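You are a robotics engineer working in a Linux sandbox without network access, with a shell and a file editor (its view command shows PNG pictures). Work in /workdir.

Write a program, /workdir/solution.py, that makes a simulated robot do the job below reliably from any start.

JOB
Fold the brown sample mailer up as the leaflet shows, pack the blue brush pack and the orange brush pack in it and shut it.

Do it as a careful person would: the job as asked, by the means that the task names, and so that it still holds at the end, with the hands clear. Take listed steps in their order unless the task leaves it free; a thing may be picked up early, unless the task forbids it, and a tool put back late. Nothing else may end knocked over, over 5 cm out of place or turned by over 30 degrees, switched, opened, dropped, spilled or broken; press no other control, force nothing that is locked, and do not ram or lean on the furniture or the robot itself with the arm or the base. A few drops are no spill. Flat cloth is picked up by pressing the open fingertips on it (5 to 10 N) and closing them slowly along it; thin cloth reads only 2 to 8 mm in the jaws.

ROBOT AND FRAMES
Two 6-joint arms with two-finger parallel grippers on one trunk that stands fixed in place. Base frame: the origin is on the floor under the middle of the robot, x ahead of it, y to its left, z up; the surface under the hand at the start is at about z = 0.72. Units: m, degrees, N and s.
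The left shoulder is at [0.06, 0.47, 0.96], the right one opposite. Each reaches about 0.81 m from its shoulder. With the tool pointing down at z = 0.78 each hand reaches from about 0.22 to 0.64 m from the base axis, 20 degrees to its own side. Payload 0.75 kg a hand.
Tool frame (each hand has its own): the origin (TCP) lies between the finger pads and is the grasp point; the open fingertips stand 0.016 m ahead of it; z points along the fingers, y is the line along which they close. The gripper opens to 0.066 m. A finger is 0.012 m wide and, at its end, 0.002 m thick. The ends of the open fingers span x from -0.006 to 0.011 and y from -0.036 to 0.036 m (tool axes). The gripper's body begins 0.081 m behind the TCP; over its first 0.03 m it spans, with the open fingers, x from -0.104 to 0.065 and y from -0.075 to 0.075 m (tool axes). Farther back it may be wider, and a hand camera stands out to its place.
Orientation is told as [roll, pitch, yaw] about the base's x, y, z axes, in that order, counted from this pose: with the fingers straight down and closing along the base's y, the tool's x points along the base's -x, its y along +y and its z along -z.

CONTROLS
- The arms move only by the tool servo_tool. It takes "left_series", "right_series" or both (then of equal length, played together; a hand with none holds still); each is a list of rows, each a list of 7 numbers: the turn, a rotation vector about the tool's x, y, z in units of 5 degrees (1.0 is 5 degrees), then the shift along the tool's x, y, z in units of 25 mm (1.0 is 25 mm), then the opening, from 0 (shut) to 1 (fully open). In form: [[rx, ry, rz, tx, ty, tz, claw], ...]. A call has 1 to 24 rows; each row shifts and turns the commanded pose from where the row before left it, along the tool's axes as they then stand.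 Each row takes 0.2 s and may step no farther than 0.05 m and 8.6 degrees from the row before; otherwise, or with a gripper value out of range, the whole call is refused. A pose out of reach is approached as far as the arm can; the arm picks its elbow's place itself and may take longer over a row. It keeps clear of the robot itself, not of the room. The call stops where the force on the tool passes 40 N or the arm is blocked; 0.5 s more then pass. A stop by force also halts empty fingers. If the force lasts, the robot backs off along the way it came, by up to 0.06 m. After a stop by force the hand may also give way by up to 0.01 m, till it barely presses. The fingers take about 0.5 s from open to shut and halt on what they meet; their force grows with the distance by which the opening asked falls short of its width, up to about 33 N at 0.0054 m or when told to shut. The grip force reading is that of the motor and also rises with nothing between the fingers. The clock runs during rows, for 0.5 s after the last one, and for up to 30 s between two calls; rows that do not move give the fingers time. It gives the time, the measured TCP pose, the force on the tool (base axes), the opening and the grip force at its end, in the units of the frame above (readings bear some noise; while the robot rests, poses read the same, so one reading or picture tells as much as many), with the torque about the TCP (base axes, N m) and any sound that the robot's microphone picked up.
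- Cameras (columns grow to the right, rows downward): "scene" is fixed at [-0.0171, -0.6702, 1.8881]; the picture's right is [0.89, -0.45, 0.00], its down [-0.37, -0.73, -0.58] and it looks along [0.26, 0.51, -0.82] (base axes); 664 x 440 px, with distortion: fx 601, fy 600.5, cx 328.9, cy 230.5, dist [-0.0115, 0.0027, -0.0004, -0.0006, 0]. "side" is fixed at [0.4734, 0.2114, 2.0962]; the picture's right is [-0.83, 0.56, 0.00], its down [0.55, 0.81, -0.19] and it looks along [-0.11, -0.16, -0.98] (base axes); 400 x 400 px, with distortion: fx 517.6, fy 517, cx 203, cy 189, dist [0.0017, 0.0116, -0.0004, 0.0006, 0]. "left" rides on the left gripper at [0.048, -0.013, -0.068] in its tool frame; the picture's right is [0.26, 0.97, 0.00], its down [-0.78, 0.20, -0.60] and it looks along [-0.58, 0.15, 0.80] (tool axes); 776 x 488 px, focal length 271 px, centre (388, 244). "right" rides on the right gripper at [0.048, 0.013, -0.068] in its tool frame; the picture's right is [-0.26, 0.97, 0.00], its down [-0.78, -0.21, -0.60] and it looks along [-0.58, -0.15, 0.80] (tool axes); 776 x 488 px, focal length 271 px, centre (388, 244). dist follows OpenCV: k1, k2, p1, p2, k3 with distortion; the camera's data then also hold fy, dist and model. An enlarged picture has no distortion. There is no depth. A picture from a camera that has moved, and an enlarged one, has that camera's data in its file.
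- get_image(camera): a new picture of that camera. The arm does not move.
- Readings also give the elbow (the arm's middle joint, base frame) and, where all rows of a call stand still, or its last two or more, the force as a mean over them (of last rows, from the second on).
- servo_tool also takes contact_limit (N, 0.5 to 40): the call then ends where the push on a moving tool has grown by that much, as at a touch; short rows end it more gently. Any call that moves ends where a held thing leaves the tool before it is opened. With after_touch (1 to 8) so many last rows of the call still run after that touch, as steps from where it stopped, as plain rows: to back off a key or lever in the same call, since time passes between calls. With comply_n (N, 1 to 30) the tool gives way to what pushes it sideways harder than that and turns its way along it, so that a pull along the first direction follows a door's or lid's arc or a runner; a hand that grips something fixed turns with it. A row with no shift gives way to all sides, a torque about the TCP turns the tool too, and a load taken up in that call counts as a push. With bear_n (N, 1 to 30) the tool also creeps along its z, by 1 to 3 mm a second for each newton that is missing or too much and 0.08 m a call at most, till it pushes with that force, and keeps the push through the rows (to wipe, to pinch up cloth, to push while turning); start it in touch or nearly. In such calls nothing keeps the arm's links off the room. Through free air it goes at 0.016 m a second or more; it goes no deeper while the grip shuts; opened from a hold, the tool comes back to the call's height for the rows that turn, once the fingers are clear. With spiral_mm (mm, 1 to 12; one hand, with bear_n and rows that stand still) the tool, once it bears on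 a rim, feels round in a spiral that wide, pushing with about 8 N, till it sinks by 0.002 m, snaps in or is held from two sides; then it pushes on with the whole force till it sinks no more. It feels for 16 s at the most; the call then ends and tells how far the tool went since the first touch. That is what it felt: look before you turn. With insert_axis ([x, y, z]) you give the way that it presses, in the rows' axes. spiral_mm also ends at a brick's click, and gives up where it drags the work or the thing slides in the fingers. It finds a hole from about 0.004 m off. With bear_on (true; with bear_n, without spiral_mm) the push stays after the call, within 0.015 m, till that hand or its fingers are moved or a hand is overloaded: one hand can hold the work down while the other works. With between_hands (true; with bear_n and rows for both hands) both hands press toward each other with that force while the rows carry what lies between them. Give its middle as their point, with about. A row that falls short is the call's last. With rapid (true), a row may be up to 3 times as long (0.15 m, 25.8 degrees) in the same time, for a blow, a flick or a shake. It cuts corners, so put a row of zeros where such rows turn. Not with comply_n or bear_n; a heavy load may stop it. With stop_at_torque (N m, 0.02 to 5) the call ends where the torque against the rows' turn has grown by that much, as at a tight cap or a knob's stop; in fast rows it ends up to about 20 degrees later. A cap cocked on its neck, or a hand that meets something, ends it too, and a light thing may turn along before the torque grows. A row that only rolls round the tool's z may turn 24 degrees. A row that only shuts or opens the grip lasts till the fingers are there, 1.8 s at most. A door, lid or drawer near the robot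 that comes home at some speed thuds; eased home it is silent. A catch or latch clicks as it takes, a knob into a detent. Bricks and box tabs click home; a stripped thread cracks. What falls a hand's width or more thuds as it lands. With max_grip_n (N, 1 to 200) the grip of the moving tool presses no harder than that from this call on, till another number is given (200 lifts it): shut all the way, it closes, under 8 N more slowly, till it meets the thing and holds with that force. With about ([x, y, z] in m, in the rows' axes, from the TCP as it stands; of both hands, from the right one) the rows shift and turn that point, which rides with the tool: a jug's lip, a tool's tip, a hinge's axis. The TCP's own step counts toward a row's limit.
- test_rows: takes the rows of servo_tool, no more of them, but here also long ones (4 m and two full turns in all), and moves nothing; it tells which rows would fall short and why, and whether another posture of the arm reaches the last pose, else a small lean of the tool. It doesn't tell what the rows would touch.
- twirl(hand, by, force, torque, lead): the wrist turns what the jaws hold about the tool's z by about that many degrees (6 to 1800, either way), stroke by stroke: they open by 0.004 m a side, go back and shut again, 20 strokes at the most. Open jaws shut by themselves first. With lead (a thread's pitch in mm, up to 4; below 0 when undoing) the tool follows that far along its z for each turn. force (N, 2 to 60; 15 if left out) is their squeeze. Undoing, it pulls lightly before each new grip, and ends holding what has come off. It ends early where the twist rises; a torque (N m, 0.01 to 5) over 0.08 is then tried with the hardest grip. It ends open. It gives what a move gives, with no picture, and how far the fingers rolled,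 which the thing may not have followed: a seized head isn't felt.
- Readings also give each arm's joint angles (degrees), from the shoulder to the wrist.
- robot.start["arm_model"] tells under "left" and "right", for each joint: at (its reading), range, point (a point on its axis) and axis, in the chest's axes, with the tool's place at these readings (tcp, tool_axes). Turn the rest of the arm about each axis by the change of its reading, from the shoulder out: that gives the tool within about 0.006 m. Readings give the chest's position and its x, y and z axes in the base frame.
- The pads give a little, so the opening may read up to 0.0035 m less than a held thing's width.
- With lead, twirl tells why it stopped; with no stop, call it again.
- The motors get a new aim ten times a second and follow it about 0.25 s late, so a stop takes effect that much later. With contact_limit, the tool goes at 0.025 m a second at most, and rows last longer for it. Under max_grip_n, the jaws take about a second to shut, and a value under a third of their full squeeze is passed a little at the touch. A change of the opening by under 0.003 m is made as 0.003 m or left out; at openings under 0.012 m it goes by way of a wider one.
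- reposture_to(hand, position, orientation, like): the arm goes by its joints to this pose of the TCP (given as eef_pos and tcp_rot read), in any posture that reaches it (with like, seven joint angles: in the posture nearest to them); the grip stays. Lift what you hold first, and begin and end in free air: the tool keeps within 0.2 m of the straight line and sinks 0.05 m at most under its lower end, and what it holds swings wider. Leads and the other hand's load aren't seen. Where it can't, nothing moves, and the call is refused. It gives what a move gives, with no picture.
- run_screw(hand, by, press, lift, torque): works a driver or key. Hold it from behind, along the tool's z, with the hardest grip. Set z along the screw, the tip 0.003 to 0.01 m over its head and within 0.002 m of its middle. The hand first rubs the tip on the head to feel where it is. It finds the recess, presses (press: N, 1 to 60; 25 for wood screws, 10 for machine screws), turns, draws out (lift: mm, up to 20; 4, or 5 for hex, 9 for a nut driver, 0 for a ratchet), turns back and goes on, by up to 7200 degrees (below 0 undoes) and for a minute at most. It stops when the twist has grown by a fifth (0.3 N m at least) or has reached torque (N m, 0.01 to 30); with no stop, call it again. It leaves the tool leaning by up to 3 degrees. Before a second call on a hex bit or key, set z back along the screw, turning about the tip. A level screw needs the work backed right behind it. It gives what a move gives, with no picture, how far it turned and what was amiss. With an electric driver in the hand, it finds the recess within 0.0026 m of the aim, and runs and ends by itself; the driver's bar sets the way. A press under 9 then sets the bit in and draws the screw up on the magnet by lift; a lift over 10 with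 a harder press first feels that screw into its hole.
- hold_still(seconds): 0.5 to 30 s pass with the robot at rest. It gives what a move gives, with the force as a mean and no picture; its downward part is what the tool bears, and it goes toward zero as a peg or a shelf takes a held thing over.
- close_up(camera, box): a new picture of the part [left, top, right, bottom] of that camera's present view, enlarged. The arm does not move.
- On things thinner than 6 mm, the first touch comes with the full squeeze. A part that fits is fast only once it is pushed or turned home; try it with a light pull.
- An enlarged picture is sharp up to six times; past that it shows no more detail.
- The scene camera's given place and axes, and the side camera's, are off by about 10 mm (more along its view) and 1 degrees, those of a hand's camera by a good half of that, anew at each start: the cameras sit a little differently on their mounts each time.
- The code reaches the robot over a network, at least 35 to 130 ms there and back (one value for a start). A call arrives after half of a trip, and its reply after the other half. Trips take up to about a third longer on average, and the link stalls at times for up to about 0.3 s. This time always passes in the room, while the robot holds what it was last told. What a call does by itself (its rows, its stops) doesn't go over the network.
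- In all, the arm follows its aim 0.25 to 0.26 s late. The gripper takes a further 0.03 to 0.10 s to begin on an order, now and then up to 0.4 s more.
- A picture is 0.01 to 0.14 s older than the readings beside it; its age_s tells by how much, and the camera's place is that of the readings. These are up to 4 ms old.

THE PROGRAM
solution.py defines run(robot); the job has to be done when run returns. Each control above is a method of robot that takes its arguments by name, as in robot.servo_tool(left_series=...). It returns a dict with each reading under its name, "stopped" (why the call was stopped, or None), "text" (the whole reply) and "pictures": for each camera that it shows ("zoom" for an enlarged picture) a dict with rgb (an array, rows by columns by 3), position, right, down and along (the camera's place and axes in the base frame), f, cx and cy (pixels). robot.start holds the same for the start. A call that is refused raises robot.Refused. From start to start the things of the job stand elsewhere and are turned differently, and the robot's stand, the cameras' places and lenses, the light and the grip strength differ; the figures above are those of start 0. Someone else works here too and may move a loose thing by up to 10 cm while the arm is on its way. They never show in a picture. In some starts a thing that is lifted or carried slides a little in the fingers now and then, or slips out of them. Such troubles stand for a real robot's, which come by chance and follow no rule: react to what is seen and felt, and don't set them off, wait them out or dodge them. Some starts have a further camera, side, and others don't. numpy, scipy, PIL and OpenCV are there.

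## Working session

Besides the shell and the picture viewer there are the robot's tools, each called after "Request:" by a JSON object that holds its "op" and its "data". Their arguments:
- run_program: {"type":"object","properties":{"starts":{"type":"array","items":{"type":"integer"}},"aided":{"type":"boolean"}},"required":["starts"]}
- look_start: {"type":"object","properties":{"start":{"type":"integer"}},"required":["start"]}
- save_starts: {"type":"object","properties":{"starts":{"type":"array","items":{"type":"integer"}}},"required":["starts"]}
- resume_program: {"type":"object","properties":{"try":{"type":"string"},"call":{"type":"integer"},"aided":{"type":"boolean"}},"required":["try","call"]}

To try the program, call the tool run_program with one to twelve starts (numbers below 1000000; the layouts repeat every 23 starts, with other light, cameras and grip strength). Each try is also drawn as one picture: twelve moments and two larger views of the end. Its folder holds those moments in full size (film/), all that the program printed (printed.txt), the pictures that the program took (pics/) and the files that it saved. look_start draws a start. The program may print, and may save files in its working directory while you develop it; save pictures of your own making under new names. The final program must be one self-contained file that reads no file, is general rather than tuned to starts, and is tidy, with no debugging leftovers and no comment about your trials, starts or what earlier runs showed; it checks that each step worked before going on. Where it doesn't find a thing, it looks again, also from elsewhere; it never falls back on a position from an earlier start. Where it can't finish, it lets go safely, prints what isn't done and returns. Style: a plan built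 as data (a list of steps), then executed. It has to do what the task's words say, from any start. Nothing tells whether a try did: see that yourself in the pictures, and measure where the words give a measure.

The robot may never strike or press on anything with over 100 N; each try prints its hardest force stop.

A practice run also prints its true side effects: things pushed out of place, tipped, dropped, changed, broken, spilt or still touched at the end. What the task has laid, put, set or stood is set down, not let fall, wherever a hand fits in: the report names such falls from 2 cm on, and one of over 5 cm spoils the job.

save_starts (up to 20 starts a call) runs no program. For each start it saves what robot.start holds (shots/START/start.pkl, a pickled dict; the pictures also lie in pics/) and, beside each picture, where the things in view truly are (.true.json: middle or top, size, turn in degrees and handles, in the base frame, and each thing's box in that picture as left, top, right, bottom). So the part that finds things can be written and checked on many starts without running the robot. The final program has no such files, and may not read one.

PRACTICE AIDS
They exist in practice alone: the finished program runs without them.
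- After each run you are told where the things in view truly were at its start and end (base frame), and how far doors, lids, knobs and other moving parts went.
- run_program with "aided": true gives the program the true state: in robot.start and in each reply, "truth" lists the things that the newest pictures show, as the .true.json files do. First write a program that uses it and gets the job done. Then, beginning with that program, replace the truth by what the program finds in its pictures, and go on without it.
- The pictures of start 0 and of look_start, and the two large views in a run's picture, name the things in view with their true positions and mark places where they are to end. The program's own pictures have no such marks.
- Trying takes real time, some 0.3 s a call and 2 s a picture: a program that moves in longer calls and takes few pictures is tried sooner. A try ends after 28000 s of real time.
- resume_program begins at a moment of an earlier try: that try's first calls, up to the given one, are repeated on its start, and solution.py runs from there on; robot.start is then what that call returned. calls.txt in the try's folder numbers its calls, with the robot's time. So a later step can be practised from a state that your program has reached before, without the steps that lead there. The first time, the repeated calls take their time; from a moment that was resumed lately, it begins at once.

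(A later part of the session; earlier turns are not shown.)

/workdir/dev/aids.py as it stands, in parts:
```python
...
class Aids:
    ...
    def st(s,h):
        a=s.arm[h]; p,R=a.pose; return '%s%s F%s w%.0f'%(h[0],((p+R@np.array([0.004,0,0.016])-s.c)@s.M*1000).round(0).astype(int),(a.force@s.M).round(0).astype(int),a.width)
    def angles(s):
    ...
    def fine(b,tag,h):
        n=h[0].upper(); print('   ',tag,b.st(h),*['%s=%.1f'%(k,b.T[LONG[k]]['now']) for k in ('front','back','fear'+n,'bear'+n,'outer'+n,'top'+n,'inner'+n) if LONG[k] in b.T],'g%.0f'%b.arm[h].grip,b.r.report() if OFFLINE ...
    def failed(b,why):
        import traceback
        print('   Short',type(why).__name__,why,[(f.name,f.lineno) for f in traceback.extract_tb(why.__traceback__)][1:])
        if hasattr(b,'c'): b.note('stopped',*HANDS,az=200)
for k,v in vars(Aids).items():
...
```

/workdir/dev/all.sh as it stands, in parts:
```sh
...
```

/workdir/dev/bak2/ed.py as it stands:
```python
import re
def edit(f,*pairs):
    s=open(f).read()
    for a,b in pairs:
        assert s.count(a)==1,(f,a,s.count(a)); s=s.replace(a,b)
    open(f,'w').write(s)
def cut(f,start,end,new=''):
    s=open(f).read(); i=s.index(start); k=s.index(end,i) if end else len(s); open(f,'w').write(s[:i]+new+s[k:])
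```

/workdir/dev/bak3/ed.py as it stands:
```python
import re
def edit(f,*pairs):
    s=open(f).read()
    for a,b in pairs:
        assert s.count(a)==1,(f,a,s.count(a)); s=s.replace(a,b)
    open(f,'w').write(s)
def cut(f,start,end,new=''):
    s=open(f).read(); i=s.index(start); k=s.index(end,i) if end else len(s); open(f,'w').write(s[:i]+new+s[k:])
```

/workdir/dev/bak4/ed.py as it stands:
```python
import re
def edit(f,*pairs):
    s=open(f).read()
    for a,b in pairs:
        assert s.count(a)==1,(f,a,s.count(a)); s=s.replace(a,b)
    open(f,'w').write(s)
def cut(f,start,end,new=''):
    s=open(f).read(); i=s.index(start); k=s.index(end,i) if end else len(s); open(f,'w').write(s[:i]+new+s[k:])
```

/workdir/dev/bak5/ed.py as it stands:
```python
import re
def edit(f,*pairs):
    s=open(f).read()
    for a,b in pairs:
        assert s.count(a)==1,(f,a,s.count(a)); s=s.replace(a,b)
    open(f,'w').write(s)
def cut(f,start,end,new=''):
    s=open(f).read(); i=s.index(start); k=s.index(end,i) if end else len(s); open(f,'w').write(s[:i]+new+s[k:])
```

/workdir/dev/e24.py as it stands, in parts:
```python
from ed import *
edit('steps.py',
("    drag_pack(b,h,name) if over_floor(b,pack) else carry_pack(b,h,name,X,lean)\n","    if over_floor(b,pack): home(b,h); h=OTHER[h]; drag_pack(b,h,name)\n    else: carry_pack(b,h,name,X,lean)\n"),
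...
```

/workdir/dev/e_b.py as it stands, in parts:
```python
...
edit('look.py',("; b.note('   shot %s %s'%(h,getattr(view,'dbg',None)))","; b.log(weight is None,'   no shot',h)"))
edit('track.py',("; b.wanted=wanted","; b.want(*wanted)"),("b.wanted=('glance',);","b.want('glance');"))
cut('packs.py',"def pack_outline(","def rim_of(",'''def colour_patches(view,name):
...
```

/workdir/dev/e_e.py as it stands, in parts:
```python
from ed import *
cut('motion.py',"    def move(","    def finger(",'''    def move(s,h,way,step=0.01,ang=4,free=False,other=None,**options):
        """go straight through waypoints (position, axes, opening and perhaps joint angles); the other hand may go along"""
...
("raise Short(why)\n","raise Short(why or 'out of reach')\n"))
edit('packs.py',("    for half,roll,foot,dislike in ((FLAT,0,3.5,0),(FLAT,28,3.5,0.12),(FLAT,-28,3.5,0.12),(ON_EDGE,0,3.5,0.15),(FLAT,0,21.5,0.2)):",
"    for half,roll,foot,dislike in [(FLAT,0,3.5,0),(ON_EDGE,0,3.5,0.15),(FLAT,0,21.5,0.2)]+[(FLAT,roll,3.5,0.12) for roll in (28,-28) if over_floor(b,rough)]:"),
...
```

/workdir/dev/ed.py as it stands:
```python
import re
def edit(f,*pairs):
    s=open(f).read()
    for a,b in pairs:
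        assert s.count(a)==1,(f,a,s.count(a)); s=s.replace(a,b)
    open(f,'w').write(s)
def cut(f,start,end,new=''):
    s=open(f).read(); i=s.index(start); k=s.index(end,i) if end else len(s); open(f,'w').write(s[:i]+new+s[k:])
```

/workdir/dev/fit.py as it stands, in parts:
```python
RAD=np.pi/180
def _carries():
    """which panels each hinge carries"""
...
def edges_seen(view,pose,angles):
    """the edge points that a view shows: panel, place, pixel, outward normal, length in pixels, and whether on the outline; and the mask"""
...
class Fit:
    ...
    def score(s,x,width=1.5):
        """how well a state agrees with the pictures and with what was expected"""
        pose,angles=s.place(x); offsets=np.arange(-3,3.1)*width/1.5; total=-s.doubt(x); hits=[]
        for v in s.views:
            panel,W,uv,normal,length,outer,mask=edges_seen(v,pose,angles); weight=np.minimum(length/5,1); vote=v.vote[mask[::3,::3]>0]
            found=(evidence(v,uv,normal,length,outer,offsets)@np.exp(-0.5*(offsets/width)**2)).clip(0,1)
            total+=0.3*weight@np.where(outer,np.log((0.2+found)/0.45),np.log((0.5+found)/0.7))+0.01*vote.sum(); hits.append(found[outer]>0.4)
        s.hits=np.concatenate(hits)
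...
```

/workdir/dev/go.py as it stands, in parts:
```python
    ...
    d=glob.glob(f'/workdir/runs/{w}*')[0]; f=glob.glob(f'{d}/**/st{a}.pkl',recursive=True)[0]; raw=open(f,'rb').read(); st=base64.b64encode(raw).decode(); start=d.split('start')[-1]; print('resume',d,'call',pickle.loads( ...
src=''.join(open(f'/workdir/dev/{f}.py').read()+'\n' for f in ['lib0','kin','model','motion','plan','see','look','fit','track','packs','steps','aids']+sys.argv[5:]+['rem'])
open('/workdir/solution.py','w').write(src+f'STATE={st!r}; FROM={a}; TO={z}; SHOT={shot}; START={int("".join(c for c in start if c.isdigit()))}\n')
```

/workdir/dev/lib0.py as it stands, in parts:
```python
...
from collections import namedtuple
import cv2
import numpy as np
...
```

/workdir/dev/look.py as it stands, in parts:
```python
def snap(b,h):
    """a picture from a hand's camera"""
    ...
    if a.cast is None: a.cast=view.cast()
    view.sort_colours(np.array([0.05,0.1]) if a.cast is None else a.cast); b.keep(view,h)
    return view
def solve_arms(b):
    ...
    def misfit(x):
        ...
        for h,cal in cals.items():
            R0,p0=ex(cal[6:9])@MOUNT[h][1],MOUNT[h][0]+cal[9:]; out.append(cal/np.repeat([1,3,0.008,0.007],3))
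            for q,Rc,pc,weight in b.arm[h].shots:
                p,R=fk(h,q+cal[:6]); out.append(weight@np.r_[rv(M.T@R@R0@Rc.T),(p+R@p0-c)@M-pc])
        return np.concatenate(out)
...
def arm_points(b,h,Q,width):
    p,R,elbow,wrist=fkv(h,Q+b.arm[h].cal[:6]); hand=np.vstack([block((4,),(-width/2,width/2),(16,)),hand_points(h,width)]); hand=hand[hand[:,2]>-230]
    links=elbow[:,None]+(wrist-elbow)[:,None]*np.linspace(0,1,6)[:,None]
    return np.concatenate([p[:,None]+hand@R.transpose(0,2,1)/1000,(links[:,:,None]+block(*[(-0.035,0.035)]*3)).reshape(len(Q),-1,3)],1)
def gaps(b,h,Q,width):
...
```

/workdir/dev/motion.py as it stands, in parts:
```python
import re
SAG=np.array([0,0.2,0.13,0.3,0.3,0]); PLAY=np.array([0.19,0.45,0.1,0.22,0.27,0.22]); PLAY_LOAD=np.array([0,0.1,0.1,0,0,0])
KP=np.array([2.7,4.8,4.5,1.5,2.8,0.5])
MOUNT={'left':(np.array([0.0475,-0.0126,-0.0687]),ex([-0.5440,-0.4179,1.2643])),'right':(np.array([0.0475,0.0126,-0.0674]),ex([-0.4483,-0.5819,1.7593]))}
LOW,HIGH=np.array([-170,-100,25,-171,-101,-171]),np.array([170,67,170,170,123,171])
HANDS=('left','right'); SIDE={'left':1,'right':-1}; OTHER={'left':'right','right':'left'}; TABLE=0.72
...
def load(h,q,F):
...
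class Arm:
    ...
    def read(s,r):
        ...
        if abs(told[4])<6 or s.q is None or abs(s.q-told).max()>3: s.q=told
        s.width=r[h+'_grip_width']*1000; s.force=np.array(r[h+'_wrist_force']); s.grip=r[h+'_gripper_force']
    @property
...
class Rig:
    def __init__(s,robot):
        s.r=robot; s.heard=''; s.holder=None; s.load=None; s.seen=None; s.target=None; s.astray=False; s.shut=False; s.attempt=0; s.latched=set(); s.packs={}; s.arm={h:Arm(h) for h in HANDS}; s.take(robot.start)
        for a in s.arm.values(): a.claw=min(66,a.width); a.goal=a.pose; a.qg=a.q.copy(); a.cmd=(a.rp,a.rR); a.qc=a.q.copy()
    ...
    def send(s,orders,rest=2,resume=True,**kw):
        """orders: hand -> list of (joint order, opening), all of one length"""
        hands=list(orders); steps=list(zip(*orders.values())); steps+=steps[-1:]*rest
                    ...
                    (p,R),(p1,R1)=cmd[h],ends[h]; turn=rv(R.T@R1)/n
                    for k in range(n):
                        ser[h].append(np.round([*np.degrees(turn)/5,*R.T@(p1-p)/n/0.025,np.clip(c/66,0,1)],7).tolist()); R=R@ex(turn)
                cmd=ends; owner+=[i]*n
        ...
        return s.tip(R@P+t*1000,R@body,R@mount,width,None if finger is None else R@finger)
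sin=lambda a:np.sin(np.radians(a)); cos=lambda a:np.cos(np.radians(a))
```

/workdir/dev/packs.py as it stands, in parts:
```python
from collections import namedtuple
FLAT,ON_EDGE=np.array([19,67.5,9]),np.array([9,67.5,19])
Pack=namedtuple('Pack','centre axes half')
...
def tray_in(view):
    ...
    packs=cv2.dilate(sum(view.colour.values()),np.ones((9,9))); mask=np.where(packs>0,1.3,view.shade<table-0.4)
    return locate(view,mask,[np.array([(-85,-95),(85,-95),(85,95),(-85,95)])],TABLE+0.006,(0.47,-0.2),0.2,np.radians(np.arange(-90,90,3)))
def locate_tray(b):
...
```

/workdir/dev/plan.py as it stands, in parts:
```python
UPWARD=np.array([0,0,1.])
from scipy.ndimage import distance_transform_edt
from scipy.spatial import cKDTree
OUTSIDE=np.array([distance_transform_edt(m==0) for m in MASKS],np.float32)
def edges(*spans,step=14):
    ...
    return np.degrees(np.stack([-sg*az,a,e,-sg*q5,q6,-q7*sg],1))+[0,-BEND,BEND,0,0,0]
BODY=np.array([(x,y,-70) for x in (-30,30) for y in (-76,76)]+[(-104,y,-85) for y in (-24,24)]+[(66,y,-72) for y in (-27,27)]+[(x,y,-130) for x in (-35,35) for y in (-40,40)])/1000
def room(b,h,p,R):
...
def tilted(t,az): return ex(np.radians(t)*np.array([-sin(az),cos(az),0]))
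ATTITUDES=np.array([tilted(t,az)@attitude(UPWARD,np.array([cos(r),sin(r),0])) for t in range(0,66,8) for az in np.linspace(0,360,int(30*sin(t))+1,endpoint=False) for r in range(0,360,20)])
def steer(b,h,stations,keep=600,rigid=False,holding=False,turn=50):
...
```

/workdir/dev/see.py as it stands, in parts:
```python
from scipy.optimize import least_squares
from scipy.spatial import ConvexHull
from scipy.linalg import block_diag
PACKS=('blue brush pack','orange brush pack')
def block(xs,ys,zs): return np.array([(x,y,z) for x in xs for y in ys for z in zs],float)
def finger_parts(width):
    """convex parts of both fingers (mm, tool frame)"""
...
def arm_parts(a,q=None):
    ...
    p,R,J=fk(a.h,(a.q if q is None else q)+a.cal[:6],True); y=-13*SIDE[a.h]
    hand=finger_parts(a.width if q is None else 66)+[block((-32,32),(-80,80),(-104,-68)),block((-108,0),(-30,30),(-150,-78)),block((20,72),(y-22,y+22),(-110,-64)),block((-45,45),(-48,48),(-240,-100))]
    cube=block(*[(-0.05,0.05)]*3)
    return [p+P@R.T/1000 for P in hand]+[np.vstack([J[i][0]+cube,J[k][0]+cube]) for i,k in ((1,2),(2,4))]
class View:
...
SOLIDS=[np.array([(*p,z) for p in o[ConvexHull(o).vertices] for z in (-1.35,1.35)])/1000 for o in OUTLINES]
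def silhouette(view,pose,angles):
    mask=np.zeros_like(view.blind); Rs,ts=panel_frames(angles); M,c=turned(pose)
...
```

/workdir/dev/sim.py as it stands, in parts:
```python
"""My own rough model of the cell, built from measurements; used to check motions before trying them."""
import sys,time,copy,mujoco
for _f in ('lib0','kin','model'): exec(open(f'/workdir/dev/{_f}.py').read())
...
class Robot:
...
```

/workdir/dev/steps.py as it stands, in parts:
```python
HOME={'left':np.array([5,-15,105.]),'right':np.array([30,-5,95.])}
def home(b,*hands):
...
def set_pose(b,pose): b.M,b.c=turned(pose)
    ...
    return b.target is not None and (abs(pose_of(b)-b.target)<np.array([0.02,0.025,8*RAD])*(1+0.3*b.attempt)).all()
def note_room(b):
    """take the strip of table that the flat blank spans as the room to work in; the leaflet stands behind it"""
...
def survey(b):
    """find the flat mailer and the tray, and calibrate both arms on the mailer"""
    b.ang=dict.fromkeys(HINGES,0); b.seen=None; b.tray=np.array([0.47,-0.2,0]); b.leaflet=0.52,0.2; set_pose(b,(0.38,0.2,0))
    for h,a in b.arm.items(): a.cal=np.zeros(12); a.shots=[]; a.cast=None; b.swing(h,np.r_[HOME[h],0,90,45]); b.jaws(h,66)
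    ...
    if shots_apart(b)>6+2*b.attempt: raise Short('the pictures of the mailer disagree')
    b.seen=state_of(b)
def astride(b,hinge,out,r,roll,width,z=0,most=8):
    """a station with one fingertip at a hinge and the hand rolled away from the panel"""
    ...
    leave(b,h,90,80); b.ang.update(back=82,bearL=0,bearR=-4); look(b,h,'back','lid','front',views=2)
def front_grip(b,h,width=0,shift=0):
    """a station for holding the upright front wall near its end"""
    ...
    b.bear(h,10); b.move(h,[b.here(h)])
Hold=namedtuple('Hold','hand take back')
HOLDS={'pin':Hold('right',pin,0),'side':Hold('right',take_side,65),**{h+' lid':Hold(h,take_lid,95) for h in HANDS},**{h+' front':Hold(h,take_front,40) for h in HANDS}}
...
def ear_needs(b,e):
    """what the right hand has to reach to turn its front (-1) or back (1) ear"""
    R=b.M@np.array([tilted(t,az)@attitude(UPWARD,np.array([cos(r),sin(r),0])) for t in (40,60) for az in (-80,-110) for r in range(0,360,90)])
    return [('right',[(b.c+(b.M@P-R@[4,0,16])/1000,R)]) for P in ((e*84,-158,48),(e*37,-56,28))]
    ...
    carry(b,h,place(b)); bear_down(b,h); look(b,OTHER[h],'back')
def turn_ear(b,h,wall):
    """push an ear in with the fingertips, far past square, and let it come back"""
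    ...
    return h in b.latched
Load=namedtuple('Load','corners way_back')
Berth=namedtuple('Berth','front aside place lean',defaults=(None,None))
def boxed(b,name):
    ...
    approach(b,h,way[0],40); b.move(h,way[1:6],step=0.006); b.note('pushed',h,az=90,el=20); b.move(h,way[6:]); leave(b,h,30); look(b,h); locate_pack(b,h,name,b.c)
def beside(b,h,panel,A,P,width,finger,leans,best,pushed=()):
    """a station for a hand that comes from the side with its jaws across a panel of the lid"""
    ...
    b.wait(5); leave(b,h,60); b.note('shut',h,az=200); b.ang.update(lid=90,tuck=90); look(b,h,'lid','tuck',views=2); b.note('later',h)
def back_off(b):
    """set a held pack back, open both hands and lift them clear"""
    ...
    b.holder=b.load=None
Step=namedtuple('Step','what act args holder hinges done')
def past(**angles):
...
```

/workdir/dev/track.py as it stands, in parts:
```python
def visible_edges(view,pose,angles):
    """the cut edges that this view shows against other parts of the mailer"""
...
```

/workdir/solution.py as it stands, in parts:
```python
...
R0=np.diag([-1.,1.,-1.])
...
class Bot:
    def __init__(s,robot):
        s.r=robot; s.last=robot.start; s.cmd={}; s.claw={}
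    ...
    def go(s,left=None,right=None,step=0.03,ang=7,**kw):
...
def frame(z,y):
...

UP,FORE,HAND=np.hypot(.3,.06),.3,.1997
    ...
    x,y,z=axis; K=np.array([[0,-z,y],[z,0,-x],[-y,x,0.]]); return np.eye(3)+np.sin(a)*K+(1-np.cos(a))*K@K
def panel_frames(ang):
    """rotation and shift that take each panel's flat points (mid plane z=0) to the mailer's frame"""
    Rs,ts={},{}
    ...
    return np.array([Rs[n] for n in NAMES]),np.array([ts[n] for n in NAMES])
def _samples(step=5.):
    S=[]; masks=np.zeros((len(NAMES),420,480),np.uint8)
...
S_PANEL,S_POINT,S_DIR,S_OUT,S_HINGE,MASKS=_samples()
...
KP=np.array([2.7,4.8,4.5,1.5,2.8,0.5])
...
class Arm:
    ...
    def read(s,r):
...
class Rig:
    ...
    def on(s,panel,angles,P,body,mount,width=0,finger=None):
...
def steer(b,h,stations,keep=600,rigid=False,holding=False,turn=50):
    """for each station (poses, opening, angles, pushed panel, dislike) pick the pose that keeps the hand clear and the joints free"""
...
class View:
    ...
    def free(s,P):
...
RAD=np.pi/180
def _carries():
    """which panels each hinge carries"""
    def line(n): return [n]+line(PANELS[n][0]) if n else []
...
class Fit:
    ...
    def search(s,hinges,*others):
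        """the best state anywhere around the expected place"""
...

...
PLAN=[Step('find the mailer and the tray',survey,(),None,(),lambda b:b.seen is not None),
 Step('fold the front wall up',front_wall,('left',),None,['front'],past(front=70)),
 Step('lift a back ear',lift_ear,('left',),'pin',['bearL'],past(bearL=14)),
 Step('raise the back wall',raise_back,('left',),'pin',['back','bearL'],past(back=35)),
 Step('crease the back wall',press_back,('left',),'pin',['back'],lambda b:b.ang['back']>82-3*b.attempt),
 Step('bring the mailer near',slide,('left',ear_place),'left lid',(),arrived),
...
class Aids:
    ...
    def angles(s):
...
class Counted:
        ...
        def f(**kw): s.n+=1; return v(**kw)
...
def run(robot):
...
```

```bash
cd /workdir/dev; cat > build.py <<'EOF'
"""build.py [out]: the clean, self-contained program"""
import ast,re,sys,io,tokenize,textwrap,builtins
W=120; FILES='lib0 kin model motion plan see look fit track packs steps main'.split()
AIDS=set('upd truth keep want compare verdict found log steered st angles note fine failed'.split())
HEAD='''"""Fold the brown sample mailer, pack both brush packs in it and shut it.

PLAN, near the end of this file, lists the steps; run() carries them out and checks each one in the hand cameras'
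pictures before it goes on. The mailer is modelled as 17 hinged panels. Its frame has the origin under the middle of
its floor, X toward the lid and Y to the left. Lengths are in m in the base frame and in mm in the mailer and tool
frames; angles are in degrees, and each hinge runs from 0 (flat) to 90 (shut).

A waypoint is (position, axes, opening in mm), perhaps with joint angles. A station is a choice of waypoints that all
put the fingers at one place; steer() picks from each station the one that keeps the hand clear and its joints free.
"""
'''
src=''.join(open(f'/workdir/dev/{f}.py').read()+'\n' for f in FILES)
src=re.sub(r'^(#+) (.*)$',lambda m:'__comment__(%r,%r)'%(m[1],m[2]),src,flags=re.M); tree=ast.parse(src)
def is_aid(n): return isinstance(n,ast.Expr) and isinstance(n.value,ast.Call) and isinstance(f:=n.value.func,ast.Attribute) and f.attr in AIDS and isinstance(f.value,ast.Name) and f.value.id in 'bs'
for n in ast.walk(tree):
    for k in ('body','orelse'):
        v=getattr(n,k,None)
        if not isinstance(v,list) or not v: continue
        v[:]=[x for x in v if not is_aid(x)]; assert v,n.lineno
        for i,x in enumerate(v):
            if isinstance(x,ast.Assign) and isinstance(x.value,ast.Lambda) and isinstance(x.targets[0],ast.Name): v[i]=ast.FunctionDef(x.targets[0].id,x.value.args,[ast.Return(x.value.body)],[],lineno=0)
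    if isinstance(n,(ast.FunctionDef,ast.ClassDef)) and (d:=ast.get_docstring(n)): n.body[0].value.value=d[0].upper()+d[1:]+'.'
def names(n): return [x for x in ast.walk(n) if isinstance(x,(ast.Name,ast.arg))]
ident=lambda x:x.id if isinstance(x,ast.Name) else x.arg
def rename(n,old,new):
    all_=names(n)
    if any(ident(x)==old for x in all_): assert not any(ident(x)==new for x in all_),(getattr(n,'name',n),old,new)
    for x in all_:
        if ident(x)==old: setattr(x,'id' if isinstance(x,ast.Name) else 'arg',new)
def stores(n,v): return sum(ident(x)==v and (isinstance(x,ast.arg) or isinstance(x.ctx,ast.Store)) for x in names(n))
GLOBAL=dict(rv='rotvec',ex='rotation',rpy2R='from_rpy',R2rpy='to_rpy',ikv='ik_rows',fkv='fk_rows',rot='about_axis',UP='UPPER_ARM',FORE='FOREARM',HAND='HAND_LENGTH',KP='STIFFNESS',S_PANEL='EDGE_PANEL',S_POINT='EDGE_POINT',S_DIR='EDGE_ALONG',S_OUT='EDGE_OUT',S_HINGE='EDGE_HINGE')
ATTR=dict(M='axes',c='centre',ang='angles',r='robot',h='hand',qg='q_goal',qc='q_sent',rp='p_read',rR='R_read',cmd='sent',claw='opening')
for o,n in GLOBAL.items(): rename(tree,o,n)
for x in ast.walk(tree):
    if isinstance(x,ast.FunctionDef): x.name=GLOBAL.get(x.name,x.name)
    if isinstance(x,ast.Attribute): x.attr=ATTR.get(x.attr,x.attr)
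units=[]
for n in tree.body:
    if isinstance(n,ast.ClassDef):
        for m in n.body:
            if isinstance(m,ast.FunctionDef): assert stores(m,'s')==1; rename(m,'s','self'); units.append(m)
    else: units.append(n)
for n in units:
    text=ast.unparse(n); name=getattr(n,'name',''); has=lambda v:any(ident(x)==v for x in names(n))
    if name not in('_panels','_samples','edges'): rename(n,'b','rig')
    if name not in('_panels','panel_frames','_samples','hidden','_carries'): rename(n,'h','hand')
    if has('a') and stores(n,'a')==len(re.findall(r'\ba = (?:rig|self)\.arm\[|\ba in (?:rig|self)\.arm\.|def arm_parts\(a',text)): rename(n,'a','arm')
    if has('g') and stores(n,'g')==text.count('g = OTHER[hand]'): rename(n,'g','holding')
    if has('s') and not has('side') and stores(n,'s')==text.count(' s = SIDE[hand]'): rename(n,'s','side')
    if has('sg'): rename(n,'sg','side')
    if name in('read','take'): rename(n,'r','reply')
    if isinstance(n,ast.FunctionDef):
        loads={x.id for x in names(n) if isinstance(x,ast.Name) and isinstance(x.ctx,ast.Load)}
        idle={ident(x) for x in names(n)}-loads-{'_','self'}
        if idle: print('unused in',name,idle)
used={x.id for x in ast.walk(tree) if isinstance(x,ast.Name) and isinstance(x.ctx,ast.Load)}; attrs={x.attr for x in ast.walk(tree) if isinstance(x,ast.Attribute) and isinstance(x.ctx,ast.Load)}
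defined={n.name for n in tree.body if hasattr(n,'name')}|{x.id for n in tree.body if isinstance(n,ast.Assign) for t in n.targets for x in names(t)}|{a.asname or a.name for n in tree.body if isinstance(n,(ast.Import,ast.ImportFrom)) for a in n.names}
print('unused',defined-used-{'run'},{x.attr for x in ast.walk(tree) if isinstance(x,ast.Attribute) and isinstance(x.ctx,ast.Store)}-attrs,{m.name for m in units if m not in tree.body}-attrs-{'__init__'})
for n in units:
    local={ident(x) for x in names(n) if isinstance(x,ast.arg) or isinstance(x.ctx,ast.Store)}|{x.name for x in ast.walk(n) if isinstance(x,(ast.FunctionDef,ast.ExceptHandler))}
    miss={ident(x) for x in names(n)}-local-defined-set(dir(builtins))-{'__comment__'}; assert not miss,miss
# line breaking
def parse(text):
    """nested [space before, text or (open, items, close)]"""
    stack=[[]]; opens=[]; at=0
    for t in tokenize.generate_tokens(io.StringIO(text).readline):
        if not t.string.strip(): continue
        sp=text[at:t.start[1]]; at=t.end[1]
        if t.string in('(','[','{'): opens.append((sp,t.string)); stack.append([])
        elif t.string in(')',']','}'): sp,o=opens.pop(); items=stack.pop(); stack[-1].append((sp,(o,items,t.string)))
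        else: stack[-1].append((sp,t.string))
    return stack[0]
def flat(items): return ''.join(sp+(t if isinstance(t,str) else t[0]+flat(t[1])+t[2]) for sp,t in items).strip()
LEVELS=[('for',),(',',),('if','else'),('or',),('and',),('<','>','=='),('|',),('&',),('+','-'),('*','/','@')]
def pieces(items):
    inside=False; ok=[]
    for i,(sp,t) in enumerate(items):
        ok.append(not inside)
        if t=='lambda': inside=True
        if t==':': inside=False
    for level in LEVELS:
        if level==(',',): cuts=[] if items[0][1]=='for' else [i+1 for i,(sp,t) in enumerate(items[:-1]) if t==',' and ok[i]]
        else: cuts=[i for i,(sp,t) in enumerate(items) if i and t in level and ok[i] and sp and i+1<len(items) and items[i+1][0]]
        if cuts: return [items[a:b] for a,b in zip([0]+cuts,cuts+[len(items)])],level
    return [items],None
def body(items,ind,each=False):
    if ind+len(flat(items))<=W and not each: return [' '*ind+flat(items)]
    parts,level=pieces(items)
    if len(parts)==1: return bracket(items,ind)
    out=[]; joinable=False; pack=level not in(('for',),('if','else')) and not each and (level!=(',',) or max(len(flat(p)) for p in parts)<45)
    for p in parts:
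        if joinable and pack and len(out[-1])+1+len(flat(p))<=W: out[-1]+=' '+flat(p); continue
        trail=p[-1][1]==','
        lines=[' '*ind+flat(p)] if ind+len(flat(p))<=W else (bracket if trail and not pieces(p[:-1])[1] in LEVELS[2:-1] else body)(p,ind) if not trail or pieces(p[:-1])[1] not in LEVELS[2:-1] else comma(body(p[:-1],ind))
        out+=lines; joinable=len(lines)==1
    return out
def comma(lines): return lines[:-1]+[lines[-1]+',']
def bracket(items,ind,each=False):
    best=None
    for i,(sp,t) in enumerate(items):
        if isinstance(t,str) or not t[1]: continue
        head=flat(items[:i]+[(sp,t[0])]); tail=flat([('',t[2])]+items[i+1:]); lines=[' '*ind+head]+body(t[1],ind+4,each)+[' '*ind+tail]
        cost=sum(max(0,len(l)-W) for l in lines)*100+len(lines)+len(tail)/12+2*(len(flat(t[1]))<30)
        if best is None or cost<best[0]: best=cost,lines
    return best[1] if best else [' '*ind+flat(items)]
def wrap(line):
    text=line.lstrip(); ind=len(line)-len(text)
    if text.startswith('"""'):
        if len(line)<=W: return [line]
        return textwrap.wrap(text[:-3],W,initial_indent=' '*ind,subsequent_indent=' '*ind)+[' '*ind+'"""']
    if len(line)<=W: return [line]
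    items=parse(text); options=[bracket(items,ind,text.startswith('PLAN'))]; first=items[0][1]; end=len(items)-(items[-1][1]==':')
    i=next((i for i,(sp,t) in enumerate(items) if t in('=','+=','return') or i==0 and t in('if','elif','while')),None)
    if i is not None and not text.startswith('PLAN'): options.append([' '*ind+flat(items[:i+1])+' (']+body(items[i+1:end],ind+4)+[' '*ind+')'+':'*(end<len(items))])
    return min(options,key=lambda ls:sum(max(0,len(l)-W) for l in ls)*100+len(ls)+len(ls[-1].strip())/8+0.5*ls[0].endswith(' ('))
out=[]; prev=None
for n in tree.body:
    text=ast.unparse(ast.fix_missing_locations(n)); kind='def' if hasattr(n,'name') else 'import' if text.startswith(('import','from')) else 'plain'
    if text.startswith('__comment__'):
        mark,c=[a.value for a in n.value.args]; kind='section' if mark=='##' else 'comment'
        lines=[('# ---- %s '%c).ljust(W,'-')] if mark=='##' else textwrap.wrap(c,W,initial_indent='# ',subsequent_indent='# ')
    else: lines=[w for l in text.split('\n') for w in wrap(l)]
    gap=0 if prev in(None,'comment') else 2 if 'def' in(kind,prev) or kind=='section' else 1 if prev=='section' or kind=='comment' or text=='import cv2' else 0
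    out+=['']*gap+lines; prev=kind
final=[]
for i,l in enumerate(out):   # a blank line after a nested function
    if final and l.strip() and final[-1].strip():
        ind=len(l)-len(l.lstrip()); k=next((p for p in final[::-1] if p.strip() and len(p)-len(p.lstrip())<=ind and not p.lstrip()[0] in ')]}'),'')
        if ind and k.startswith(' '*ind+'def ') and not l.lstrip()[0] in ')]}': final.append('')
    final.append(l)
text=HEAD+'\n'+'\n'.join(final)+'\n'
check=ast.parse(text); want=[n for n in tree.body if not ast.unparse(n).startswith('__comment__')]; norm=lambda n:re.sub(r'\s+','',ast.unparse(n))
assert [norm(n) for n in check.body[1:]]==[norm(n) for n in want]
open(sys.argv[1] if len(sys.argv)>1 else '/workdir/solution.py','w').write(text); print(len(final),'lines;',sum(len(l)>W for l in final),'too long')
EOF
python3 build.py /tmp/final.py
```

```text
unused in send {'k'}Traceback (most recent call last):
  File "/workdir/dev/build.py", line 50, in <module>
    if name not in('_panels','panel_frames','_samples','hidden','_carries'): rename(n,'h','hand')
                                                                             ~~~~~~^^^^^^^^^^^^^^
  File "/workdir/dev/build.py", line 31, in rename
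    if any(ident(x)==old for x in all_): assert not any(ident(x)==new for x in all_),(getattr(n,'name',n),old,new)
                                                ^^^^^^^^^^^^^^^^^^^^^^^^^^^^^^^^^^^^
AssertionError: ('arm_points', 'h', 'hand')
```

```bash
cd /workdir/dev; head -4 plan.py | cut -c1-100; cat > /tmp/e.py <<'EOF'
import sys; sys.path.insert(0,'/workdir/dev')
from ed import *
import re,ast
edit('motion.py',("import re\n","## Moving the arms\n# Each joint's sag under gravity (degrees per N m), its play by friction (degrees) and how that grows with the load.\n"),("KP=np.array","# Each joint's stiffness (N m per degree).\nKP=np.array"),("MOUNT={","# The place and axes of each hand's camera in its tool frame.\nMOUNT={"),("LOW,HIGH=","# The joints' ranges (degrees).\nLOW,HIGH="),
 ("orders: hand -> list of (joint order, opening), all of one length","play each hand's list of joint orders and openings as servo rows; all lists are of one length"),("for k in range(n):\n                        ser","for _ in range(n):\n                        ser"),
 ("s.r=robot; s.heard=''; s.holder=None; s.load=None; s.seen=None; s.target=None; s.astray=False; s.shut=False; s.attempt=0; s.latched=set(); s.packs={}; s.arm","s.r=robot; s.M=s.c=s.ang=s.seen=None; s.tray=s.leaflet=s.span=None; s.holder=s.load=s.target=None; s.astray=s.shut=False; s.heard=''; s.attempt=0; s.latched=set(); s.packs={}; s.arm"))
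edit('aids.py',("if hasattr(b,'c'):","if b.c is not None:"))
edit('plan.py',("sin=lambda a:np.sin(np.radians(a)); cos=lambda a:np.cos(np.radians(a))\nUPWARD=np.array([0,0,1.])\n",""),("from scipy.ndimage import distance_transform_edt\nfrom scipy.spatial import cKDTree\n","## Choosing the hands' poses\n# For each panel, how far (mm) a point of the flat blank lies outside it.\n"),("BODY=np.array","# The corners of a gripper's body (m, tool frame).\nBODY=np.array"),("ATTITUDES=np","# Attitudes of a hand that points more or less downward.\nATTITUDES=np"))
edit('see.py',("from scipy.optimize import least_squares\nfrom scipy.spatial import ConvexHull\nfrom scipy.linalg import block_diag\n","## Pictures\n"),("def block(xs,ys,zs): return np.array([(x,y,z) for x in xs for y in ys for z in zs],float)\n",""),("    hand=finger_parts","    parts=finger_parts"),("for P in hand]","for P in parts]"))
edit('look.py',("def snap(b,h)","## Calibrating the arms and moving them through free air\ndef snap(b,h)"),("hand=np.vstack([block((4,)","shell=np.vstack([block((4,)"),("hand=hand[hand[:,2]>-230]","shell=shell[shell[:,2]>-230]"),("p[:,None]+hand@R","p[:,None]+shell@R"),("R0,p0=ex","turn,p0=ex"),("M.T@R@R0@Rc.T","M.T@R@turn@Rc.T"))
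edit('fit.py',("RAD=np.pi/180\n","## Fitting the mailer's place and hinge angles to pictures\n"))
edit('track.py',("def visible_edges","## Looking at the mailer\ndef visible_edges"))
edit('packs.py',("from collections import namedtuple\n","## Looking for the packs and the tray\n# Half the size (mm) of a pack that lies flat or on its long edge.\n"))
edit('steps.py',("HOME={'left'","## Common moves\n# Shoulder and elbow angles at which a hand is out of the way.\nHOME={'left'"),("def note_room","## Finding the work\n# Where the cameras look first (x, y, yaw); nothing is grasped before it has been seen.\nLOOK_FOR_MAILER,LOOK_FOR_TRAY=(0.38,0.2,0),(0.47,-0.2,0)\ndef note_room"),
 ("b.tray=np.array([0.47,-0.2,0]); b.leaflet=0.52,0.2; set_pose(b,(0.38,0.2,0))","b.tray=np.array(LOOK_FOR_TRAY); set_pose(b,LOOK_FOR_MAILER); b.leaflet=b.c[0]+0.14,b.c[1]"),
 ("def astride","## The front and back walls\ndef astride"),("def front_grip","## Holding the mailer and sliding it about\ndef front_grip"),("def turn_ear","## The ears and the side walls\ndef turn_ear"),
 ("Load=namedtuple","## Packing\n# A carried pack: its corners in the tool frame, and the waypoints back to where it lay.\nLoad=namedtuple"),("Berth=namedtuple","# Where a pack belongs (mm, mailer frame): its least X, its greatest offset in Y, and where and at what lean it is set down.\nBerth=namedtuple"),
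 ("Hold=namedtuple","# A way to hold the mailer: the hand, how it takes hold, and how far (mm) it draws back to let go.\nHold=namedtuple"),
 ("def beside","## The lid\ndef beside"),("def back_off","## The plan and its execution\ndef back_off"),("Step=namedtuple","# A step: its name, its action and arguments, how the mailer is held, the hinges it moves and the check that it is done.\nStep=namedtuple"))
edit('packs.py',("TABLE+0.006,(0.47,-0.2),0.2","TABLE+0.006,LOOK_FOR_TRAY,0.2"))
D={'kin':dict(fk="the tool's place and axes for joint angles; if asked, also a point on each joint's axis and its direction"),
'model':dict(_mirror="an outline from its left half",rot="the matrix of a turn (radians) about a unit axis",_samples="points along all panels' edges (panel, place, direction, outward normal, hinge or -1), and each panel's mask"),
'motion':{'load':"the joint torques that a force at the fingertips needs",'attitude':"the tool's axes, from the directions toward its body and toward its motor",'Arm':"one arm's readings, calibration, goal and state of friction",'read':"take this arm's readings from a reply",'pose':"the tool's place and axes by the calibrated joints",'camera':"the axes and place of the hand's camera",'order':"the joint angles to ask for, so that the soft joints come to rest at these",'Rig':"the robot, and what is known about the mailer, the packs and the tray",'take':"take in a reply's readings and sounds",'aim':"reposture to a joint order",'jaws':"open or shut the jaws to a width (mm)",'wait':"hold still",'tip':"a waypoint with the fingertips, or the finger on one side, at P (mm, mailer frame)",'on':"the same, given in a panel's own flat coordinates"},
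'plan':dict(edges="points along the edges of a box",hand_points="points on the surface of a hand, the fingers first (mm, tool frame)",ikv="joint angles for rows of poses",tilted="a turn that tilts the vertical by t degrees toward an azimuth",point="a panel's flat point in the mailer frame (mm)"),
'see':{'pixels':"where points show in the picture",'at':"an image's values at these pixels",'free':"which points are in the picture and not behind the robot",'sort_colours':"sort the pixels into brown board, the packs' colours and the rest",'placed':"plane points, moved to a pose (x, y, yaw)",'turned':"the axes and origin of the mailer frame at a pose",'silhouette':"the mask that the mailer covers in a view"},
'look':dict(add_shot="add a picture of the flat blank to an arm's calibration, if its outline fits",arm_points="points on the hand and forearm for rows of joint angles"),
'fit':{'unpack':"the pose and hinge angles of a state",'state_of':"the mailer's present state: x and y (mm), yaw and hinge angles (degrees)",'place':"set the cameras by a state's small errors; gives its pose and hinge angles",'doubt':"how unexpected a state is"},
'track':dict(latched_hinges="the hinges that the finished side walls hold fast"),
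'packs':dict(pack_corners="a pack's corners in the base frame",over_floor="whether a pack lies over the mailer's floor",upright="a pack's axes without its roll and pitch"),
'steps':dict(pose_of="the mailer's x, y and yaw",set_pose="take the mailer to lie at this x, y and yaw",chain="the panels of a hand's side wall, from the floor outward",on_flap="a point under the inner wall when the side wall's hinges stand at these angles",ear_step="the step that turns an ear in",raise_step="the step that raises an outer wall",roll_step="the step that rolls a side wall in",pack_step="a step that brings a pack to its berth")}
for f,docs in D.items():
    s=open(f+'.py').read()
    for n,d in docs.items():
        m=re.findall(r'^( {0,4})((?:def %s\(.*?\)|class %s):)( ?)(.*)$'%(n,n),s,flags=re.M)
        assert len(m)==1,(f,n,m); ind,head,sp,rest=m[0]
        s=s.replace(ind+head+sp+rest+'\n',ind+head+'\n'+ind+'    """'+d+'"""\n'+(ind+'    '+rest+'\n' if rest else ''),1)
    open(f+'.py','w').write(s)
EOF
python3 /tmp/e.py && python3 build.py /tmp/final.py
```

```text
UPWARD=np.array([0,0,1.])
from scipy.ndimage import distance_transform_edt
from scipy.spatial import cKDTree
OUTSIDE=np.array([distance_transform_edt(m==0) for m in MASKS],np.float32)Traceback (most recent call last):
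  File "/tmp/e.py", line 8, in <module>
    edit('plan.py',("sin=lambda a:np.sin(np.radians(a)); cos=lambda a:np.cos(np.radians(a))\nUPWARD=np.array([0,0,1.])\n",""),("from scipy.ndimage import distance_transform_edt\nfrom scipy.spatial import cKDTree\n","## Choosing the hands' poses\n# For each panel, how far (mm) a point of the flat blank lies outside it.\n"),("BODY=np.array","# The corners of a gripper's body (m, tool frame).\nBODY=np.array"),("ATTITUDES=np","# Attitudes of a hand that points more or less downward.\nATTITUDES=np"))
    ~~~~^^^^^^^^^^^^^^^^^^^^^^^^^^^^^^^^^^^^^^^^^^^^^^^^^^^^^^^^^^^^^^^^^^^^^^^^^^^^^^^^^^^^^^^^^^^^^^^^^^^^^^^^^^^^^^^^^^^^^^^^^^^^^^^^^^^^^^^^^^^^^^^^^^^^^^^^^^^^^^^^^^^^^^^^^^^^^^^^^^^^^^^^^^^^^^^^^^^^^^^^^^^^^^^^^^^^^^^^^^^^^^^^^^^^^^^^^^^^^^^^^^^^^^^^^^^^^^^^^^^^^^^^^^^^^^^^^^^^^^^^^^^^^^^^^^^^^^^^^^^^^^^^^^^^^^^^^^^^^^^^^^^^^^^^^^^^^^^^^^^^^^^^^^^^^^^^^^^^^^^^^^^^^^^^^^^^^^^^^^^^^^^^^^^^^^^^^^^^^^^^^^^^^^^^^^^^^^^^^^^^^^^^^^^^^^^^^^^^^^^^^^^^^^^^^^^^^^^^^^^^^^^^^^^^^^^^^^^^^^^^^^^^^^^^^^^^
  File "/workdir/dev/ed.py", line 5, in edit
    assert s.count(a)==1,(f,a,s.count(a)); s=s.replace(a,b)
           ^^^^^^^^^^^^^
AssertionError: ('plan.py', 'sin=lambda a:np.sin(np.radians(a)); cos=lambda a:np.cos(np.radians(a))\nUPWARD=np.array([0,0,1.])\n', 0)
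```

```bash
cd /workdir/dev; sed -i '/^sin=lambda/d' motion.py; sed -i '1d' plan.py; python3 - <<'EOF'
s=open('/tmp/e.py').read()
i=s.index("edit('motion.py'"); k=s.index("edit('plan.py'")
s=s[:i]+s[k:]; s=s.replace('''("sin=lambda a:np.sin(np.radians(a)); cos=lambda a:np.cos(np.radians(a))\\nUPWARD=np.array([0,0,1.])\\n",""),''','')
open('/tmp/e.py','w').write(s)
EOF
python3 /tmp/e.py && python3 build.py /tmp/final.py
```

```text
unused in score {'panel', 'W'}
unused set() {'force', 'grip'} set()
3376 lines; 0 too long
```

```bash
cd /workdir/dev; python3 - <<'EOF'
from ed import *
edit('motion.py',("; s.force=np.array(r[h+'_wrist_force']); s.grip=r[h+'_gripper_force']",""))
edit('aids.py',("(a.force@s.M)","(np.array(s.last[h+'_wrist_force'])@s.M)"),("b.arm[h].grip","b.last[h+'_gripper_force']"))
edit('fit.py',("panel,W,uv,normal,length,outer,mask=edges_seen","uv,normal,length,outer,mask=edges_seen"),("outer,mask=edges_seen(v,pose,angles);","outer,mask=edges_seen(v,pose,angles)[2:];"))
edit('rem.py',("if hasattr(b,'c'):","if b.c is not None:"))
EOF
python3 build.py /tmp/final.py; wc /tmp/final.py; sed -n '1,32p' /tmp/final.py; grep -n "^def pack_way" /tmp/final.py; awk '/^def pack_way/,/^def stopover/' /tmp/final.py; tail -112 /tmp/final.py
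```

```text
unused set() set() set()
3374 lines; 0 too long
  3385  17393 129068 /tmp/final.py
"""Fold the brown sample mailer, pack both brush packs in it and shut it.

PLAN, near the end of this file, lists the steps; run() carries them out and checks each one in the hand cameras'
pictures before it goes on. The mailer is modelled as 17 hinged panels. Its frame has the origin under the middle of
its floor, X toward the lid and Y to the left. Lengths are in m in the base frame and in mm in the mailer and tool
frames; angles are in degrees, and each hinge runs from 0 (flat) to 90 (shut).

A waypoint is (position, axes, opening in mm), perhaps with joint angles. A station is a choice of waypoints that all
put the fingers at one place; steer() picks from each station the one that keeps the hand clear and its joints free.
"""

import re
from collections import namedtuple

import cv2
import numpy as np
from scipy.linalg import block_diag
from scipy.ndimage import distance_transform_edt, map_coordinates
from scipy.optimize import least_squares
from scipy.spatial import ConvexHull, cKDTree
from scipy.spatial.transform import Rotation as Rot


# ---- Geometry --------------------------------------------------------------------------------------------------------

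RAD = np.pi / 180
UPWARD = np.array([0, 0, 1.0])

# The tool's axes at zero roll, pitch and yaw.
FINGERS_DOWN = np.diag([-1.0, 1.0, -1.0])


2843:def pack_way(rig, hand, pack, place, lean, tilts, most):
def pack_way(rig, hand, pack, place, lean, tilts, most):
    """The waypoints that take a pack to a place (mm, mailer frame), far end first and with the hand leaning away from
    the lid.
    """
    M = upright(pack.axes)
    wide = 2 * pack.half[0]
    ways = [
        (
            M @ rotation([0, 0, end * np.pi]),
            attitude(np.array([0, -sin(t), cos(t)]), np.array([0, m, 0.0])),
            rotation([0, side * RAD, 0]),
            rotation([-tilt * RAD, 0, 0]) @ rotation([0, -lean * RAD, 0]),
            np.array([0, y, pack.half[2] - 11]),
            ((t - 18) / 18) ** 2 + (side / 4) ** 2 + ((tilt - tilts[0]) / 3) ** 2 + ((y + 26) / 12) ** 2
        )
        for end in (0, 1)
        for t in range(6, most + 1, 8)
        for m in (1, -1)
        for side in (0, 7, -7, 14, -14)
        for tilt in tilts
        for y in (-26, -10)
    ]
    E, R, S, T, grip, dislike = map(np.array, zip(*ways))

    def turn(R, P):
        return np.einsum('nij,nj->ni', R, P)

    low = abs(T[:, 2]) @ pack.half

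    def pick(rise, width):
        return (
            pack.centre + turn(E, grip + UPWARD * (rise + abs(S[:, 2, :1]) * wide / 4) - S @ R @ [4, 0, 16]) / 1000,
            E @ S @ R,
            width,
            {},
            (),
            dislike * (rise == 0)
        )

    def put(P):
        return (
            rig.centre + (turn(T, grip - R @ [4, 0, 16]) + P + UPWARD * low[:, None]) @ rig.axes.T / 1000,
            rig.axes @ T @ R,
            wide + 6,
            {},
            (),
            0
        )

    aside = put((-20, -250, 80))
    lifted = pick(50 if (pack.centre - rig.centre) @ rig.axes[:, 1] < -0.15 else 95, wide)
    return steer(
        rig,
        hand,
        [pick(0, wide + 20), lifted, (aside[0], *lifted[1:]), aside]
        + [put(np.add(place, over)) for over in ((-20, 0, 85), (-4, 0, 55), 0)],
        keep=1200,
        rigid=True,
        turn=180
    )


def stopover(rig):
    )


def roll_step(hand):
    """The step that rolls a side wall in."""
    return Step(
        'roll the %s wall in' % hand, roll_wall, (hand,), OTHER[hand] + ' front', chain(hand),
        lambda rig: latched(rig, hand)
    )


def pack_step(what, act, hand, name, berth):
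    """A step that brings a pack to its berth."""
    return Step(what % name, act, (hand, name, berth), None, (), lambda rig: packed(rig, name, berth))


PLAN = [
    Step('find the mailer and the tray', survey, (), None, (), lambda rig: rig.seen is not None),
    Step('fold the front wall up', front_wall, ('left',), None, ['front'], past(front=70)),
    Step('lift a back ear', lift_ear, ('left',), 'pin', ['bearL'], past(bearL=14)),
    Step('raise the back wall', raise_back, ('left',), 'pin', ['back', 'bearL'], past(back=35)),
    Step(
        'crease the back wall',
        press_back,
        ('left',),
        'pin',
        ['back'],
        lambda rig: rig.angles['back'] > 82 - 3 * rig.attempt
    ),
    Step('bring the mailer near', slide, ('left', ear_place), 'left lid', (), arrived),
    ear_step('right', 'back'),
    ear_step('left', 'back'),
    ear_step('left', 'front'),
    Step('shift the mailer for its right side', slide, ('left', flap_place), 'left front', (), arrived),
    ear_step('right', 'front'),
    raise_step('right'),
    Step('draw the mailer near', slide, ('left', wall_place), 'left front', (), arrived),
    raise_step('left'),
    roll_step('left'),
    roll_step('right'),
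    Step('make room for packing', slide, ('left', pack_place), 'left front', (), arrived),
    pack_step('pack the %s', pack_in, 'right', PACKS[0], Berth(-17, 13, (6, -2, 4), 24)),
    pack_step('push the %s to the back', push_back, 'left', PACKS[0], Berth(8, 6)),
    pack_step('pack the %s', pack_in, 'right', PACKS[1], Berth(-44, 7, (-11, -3, 4), 12)),
    Step(
        'fold the tuck flap',
        fold_tuck,
        ('right',),
        'left front',
        ['tuck'],
        lambda rig: rig.angles['tuck'] > 58 - 3 * rig.attempt
    ),
    Step('fold the right wing', fold_wing, ('right',), 'left front', ['wingR'], past(wingR=86)),
    Step('fold the left wing', fold_wing, ('left',), 'side', ['wingL'], past(wingL=86)),
    Step(
        'shut the lid',
        shut_lid,
        ('left',),
        None,
        ['lid', 'tuck'],
        lambda rig: rig.shut and rig.angles['lid'] > 82 and (rig.angles['tuck'] > 75)
    )
]


def attempt(rig, step):
    """Do one step till its check is met; after a mishap, back off and look again, and bring the mailer back within
    reach.
    """
    slides = [other for other in PLAN[:PLAN.index(step)] if other.act is slide]
    crowded = 0
    rig.target = None
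    for rig.attempt in range(5):
        try:
            if rig.astray:
                back_off(rig)
                if rig.seen is not None:
                    look(rig, HANDS[1 - rig.attempt % 2], *step.hinges, 'wingL', 'wingR', views=2)
                rig.astray = False
                if step.done(rig):
                    return True
                if crowded and slides:
                    hold_by(rig, slides[-1].holder if crowded % 2 else 'left lid')
                    slide(rig, *slides[-1].args)
                    rig.target = None
            hold_by(rig, step.holder)
            if step.args and (not step.holder):
                home(rig, OTHER[step.args[0]])
            step.act(rig, *step.args)
            if step.done(rig):
                return True
            print('  not yet')
        except Exception as why:
            print('  stopped:', why)
            rig.astray = True
            crowded = (crowded + 1) * isinstance(why, NoWay)
    return False


def run(robot):
    """Carry the plan out, step by step."""
    rig = Rig(robot)
    for i, step in enumerate(PLAN):
        print(step.what)
        if not attempt(rig, step):
            print('Not done:', '; '.join((step.what for step in PLAN[i:])))
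            return back_off(rig)
    try:
        home(rig, *HANDS)
    except (Short, robot.Refused):
        back_off(rig)
    print('The mailer is packed and shut.')
```

```bash
cd /workdir/dev; python3 - <<'EOF'
from ed import *
edit('build.py',("out=[]; prev=None\n",'''def plain(text):
    """drop the brackets that unparse adds round operands of and/or and round a lone generator"""
    want=ast.dump(ast.parse(text))
    for pattern in (r'(?<=and )\\(|(?<= or )\\(|(?<=\\w\\()\\(',):
        at=0
        while m:=re.compile(pattern).search(text,at):
            i=m.start(); at=i+1; depth=0
            for k in range(i,len(text)):
                depth+=(text[k]=='(')-(text[k]==')')
                if not depth: break
            new=text[:i]+text[i+1:k]+text[k+1:]
            try:
                if ast.dump(ast.parse(new))==want: text=new; at=i
            except SyntaxError: pass
    return text
out=[]; prev=None
'''),("text=ast.unparse(ast.fix_missing_locations(n));","text=plain(ast.unparse(ast.fix_missing_locations(n)));"))
EOF
python3 build.py; cat > tfinal.py <<'EOF'
import sys,time,sim
G={}; exec(compile(open('/workdir/solution.py').read(),'solution','exec'),G)
r=sim.Robot(int(sys.argv[1]),mu_f=0.9,mu_c=0.7,mu_t=0.6); t0=time.time()
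G['print']=lambda *a:print('%.0f'%(time.time()-t0),*a,flush=True)
G['run'](r)
EOF
OMP_NUM_THREADS=1 nohup python3 tfinal.py 7 > /tmp/tf7.txt 2>&1 &
sleep 240; cat /tmp/tf7.txt
```

```text
unused set() set() set()
3366 lines; 0 too long
Traceback (most recent call last):
  File "/workdir/dev/tfinal.py", line 1, in <module>
    import sys,time,sim
  File "/workdir/dev/sim.py", line 5, in <module>
    LAY=json.load(open('/workdir/dev/lay.json'))
        ^^^^
NameError: name 'json' is not defined. Did you forget to import 'json'?
```

```bash
cd /workdir/dev; sed -i 's/^import sys,time,copy,mujoco/import sys,time,copy,mujoco,json,pickle\nfrom PIL import Image/' sim.py; OMP_NUM_THREADS=1 nohup python3 tfinal.py 7 > /tmp/tf7.txt 2>&1 &
sleep 20; cat /tmp/tf7.txt | tail -5;  cd /workdir/dev; ./all.sh 17 20 "pack down|   Short|  not" "mu_f=0.9,mu_c=0.7,mu_t=0.6" 0; tail -3 /tmp/out/0.txt | cut -c1-150; sleep 100; cat /tmp/tf7.txt
```

```text
    r=sim.Robot(int(sys.argv[1]),mu_f=0.9,mu_c=0.7,mu_t=0.6); t0=time.time()
  File "/workdir/dev/sim.py", line 66, in __init__
    s.cmd={'left':(np.array([.33,.12,1.04]),R0),'right':(np.array([.39,-.25,1.04]),R0)}; s.aim={}; s.now={}; s.claw={}; s.jaw={}; s.hits={}; s.label=''; s.calls=0; s.frames=[]
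                                            ^^
NameError: name 'R0' is not defined
finished
    s.cmd={'left':(np.array([.33,.12,1.04]),R0),'right':(np.array([.39,-.25,1.04]),R0)}; s.aim={}; s.now={}; s.claw={}; s.jaw={}; s.hits={}; s.label='
                                            ^^
NameError: name 'R0' is not defined
Traceback (most recent call last):
  File "/workdir/dev/tfinal.py", line 3, in <module>
    r=sim.Robot(int(sys.argv[1]),mu_f=0.9,mu_c=0.7,mu_t=0.6); t0=time.time()
  File "/workdir/dev/sim.py", line 66, in __init__
    s.cmd={'left':(np.array([.33,.12,1.04]),R0),'right':(np.array([.39,-.25,1.04]),R0)}; s.aim={}; s.now={}; s.claw={}; s.jaw={}; s.hits={}; s.label=''; s.calls=0; s.frames=[]
                                            ^^
NameError: name 'R0' is not defined
```

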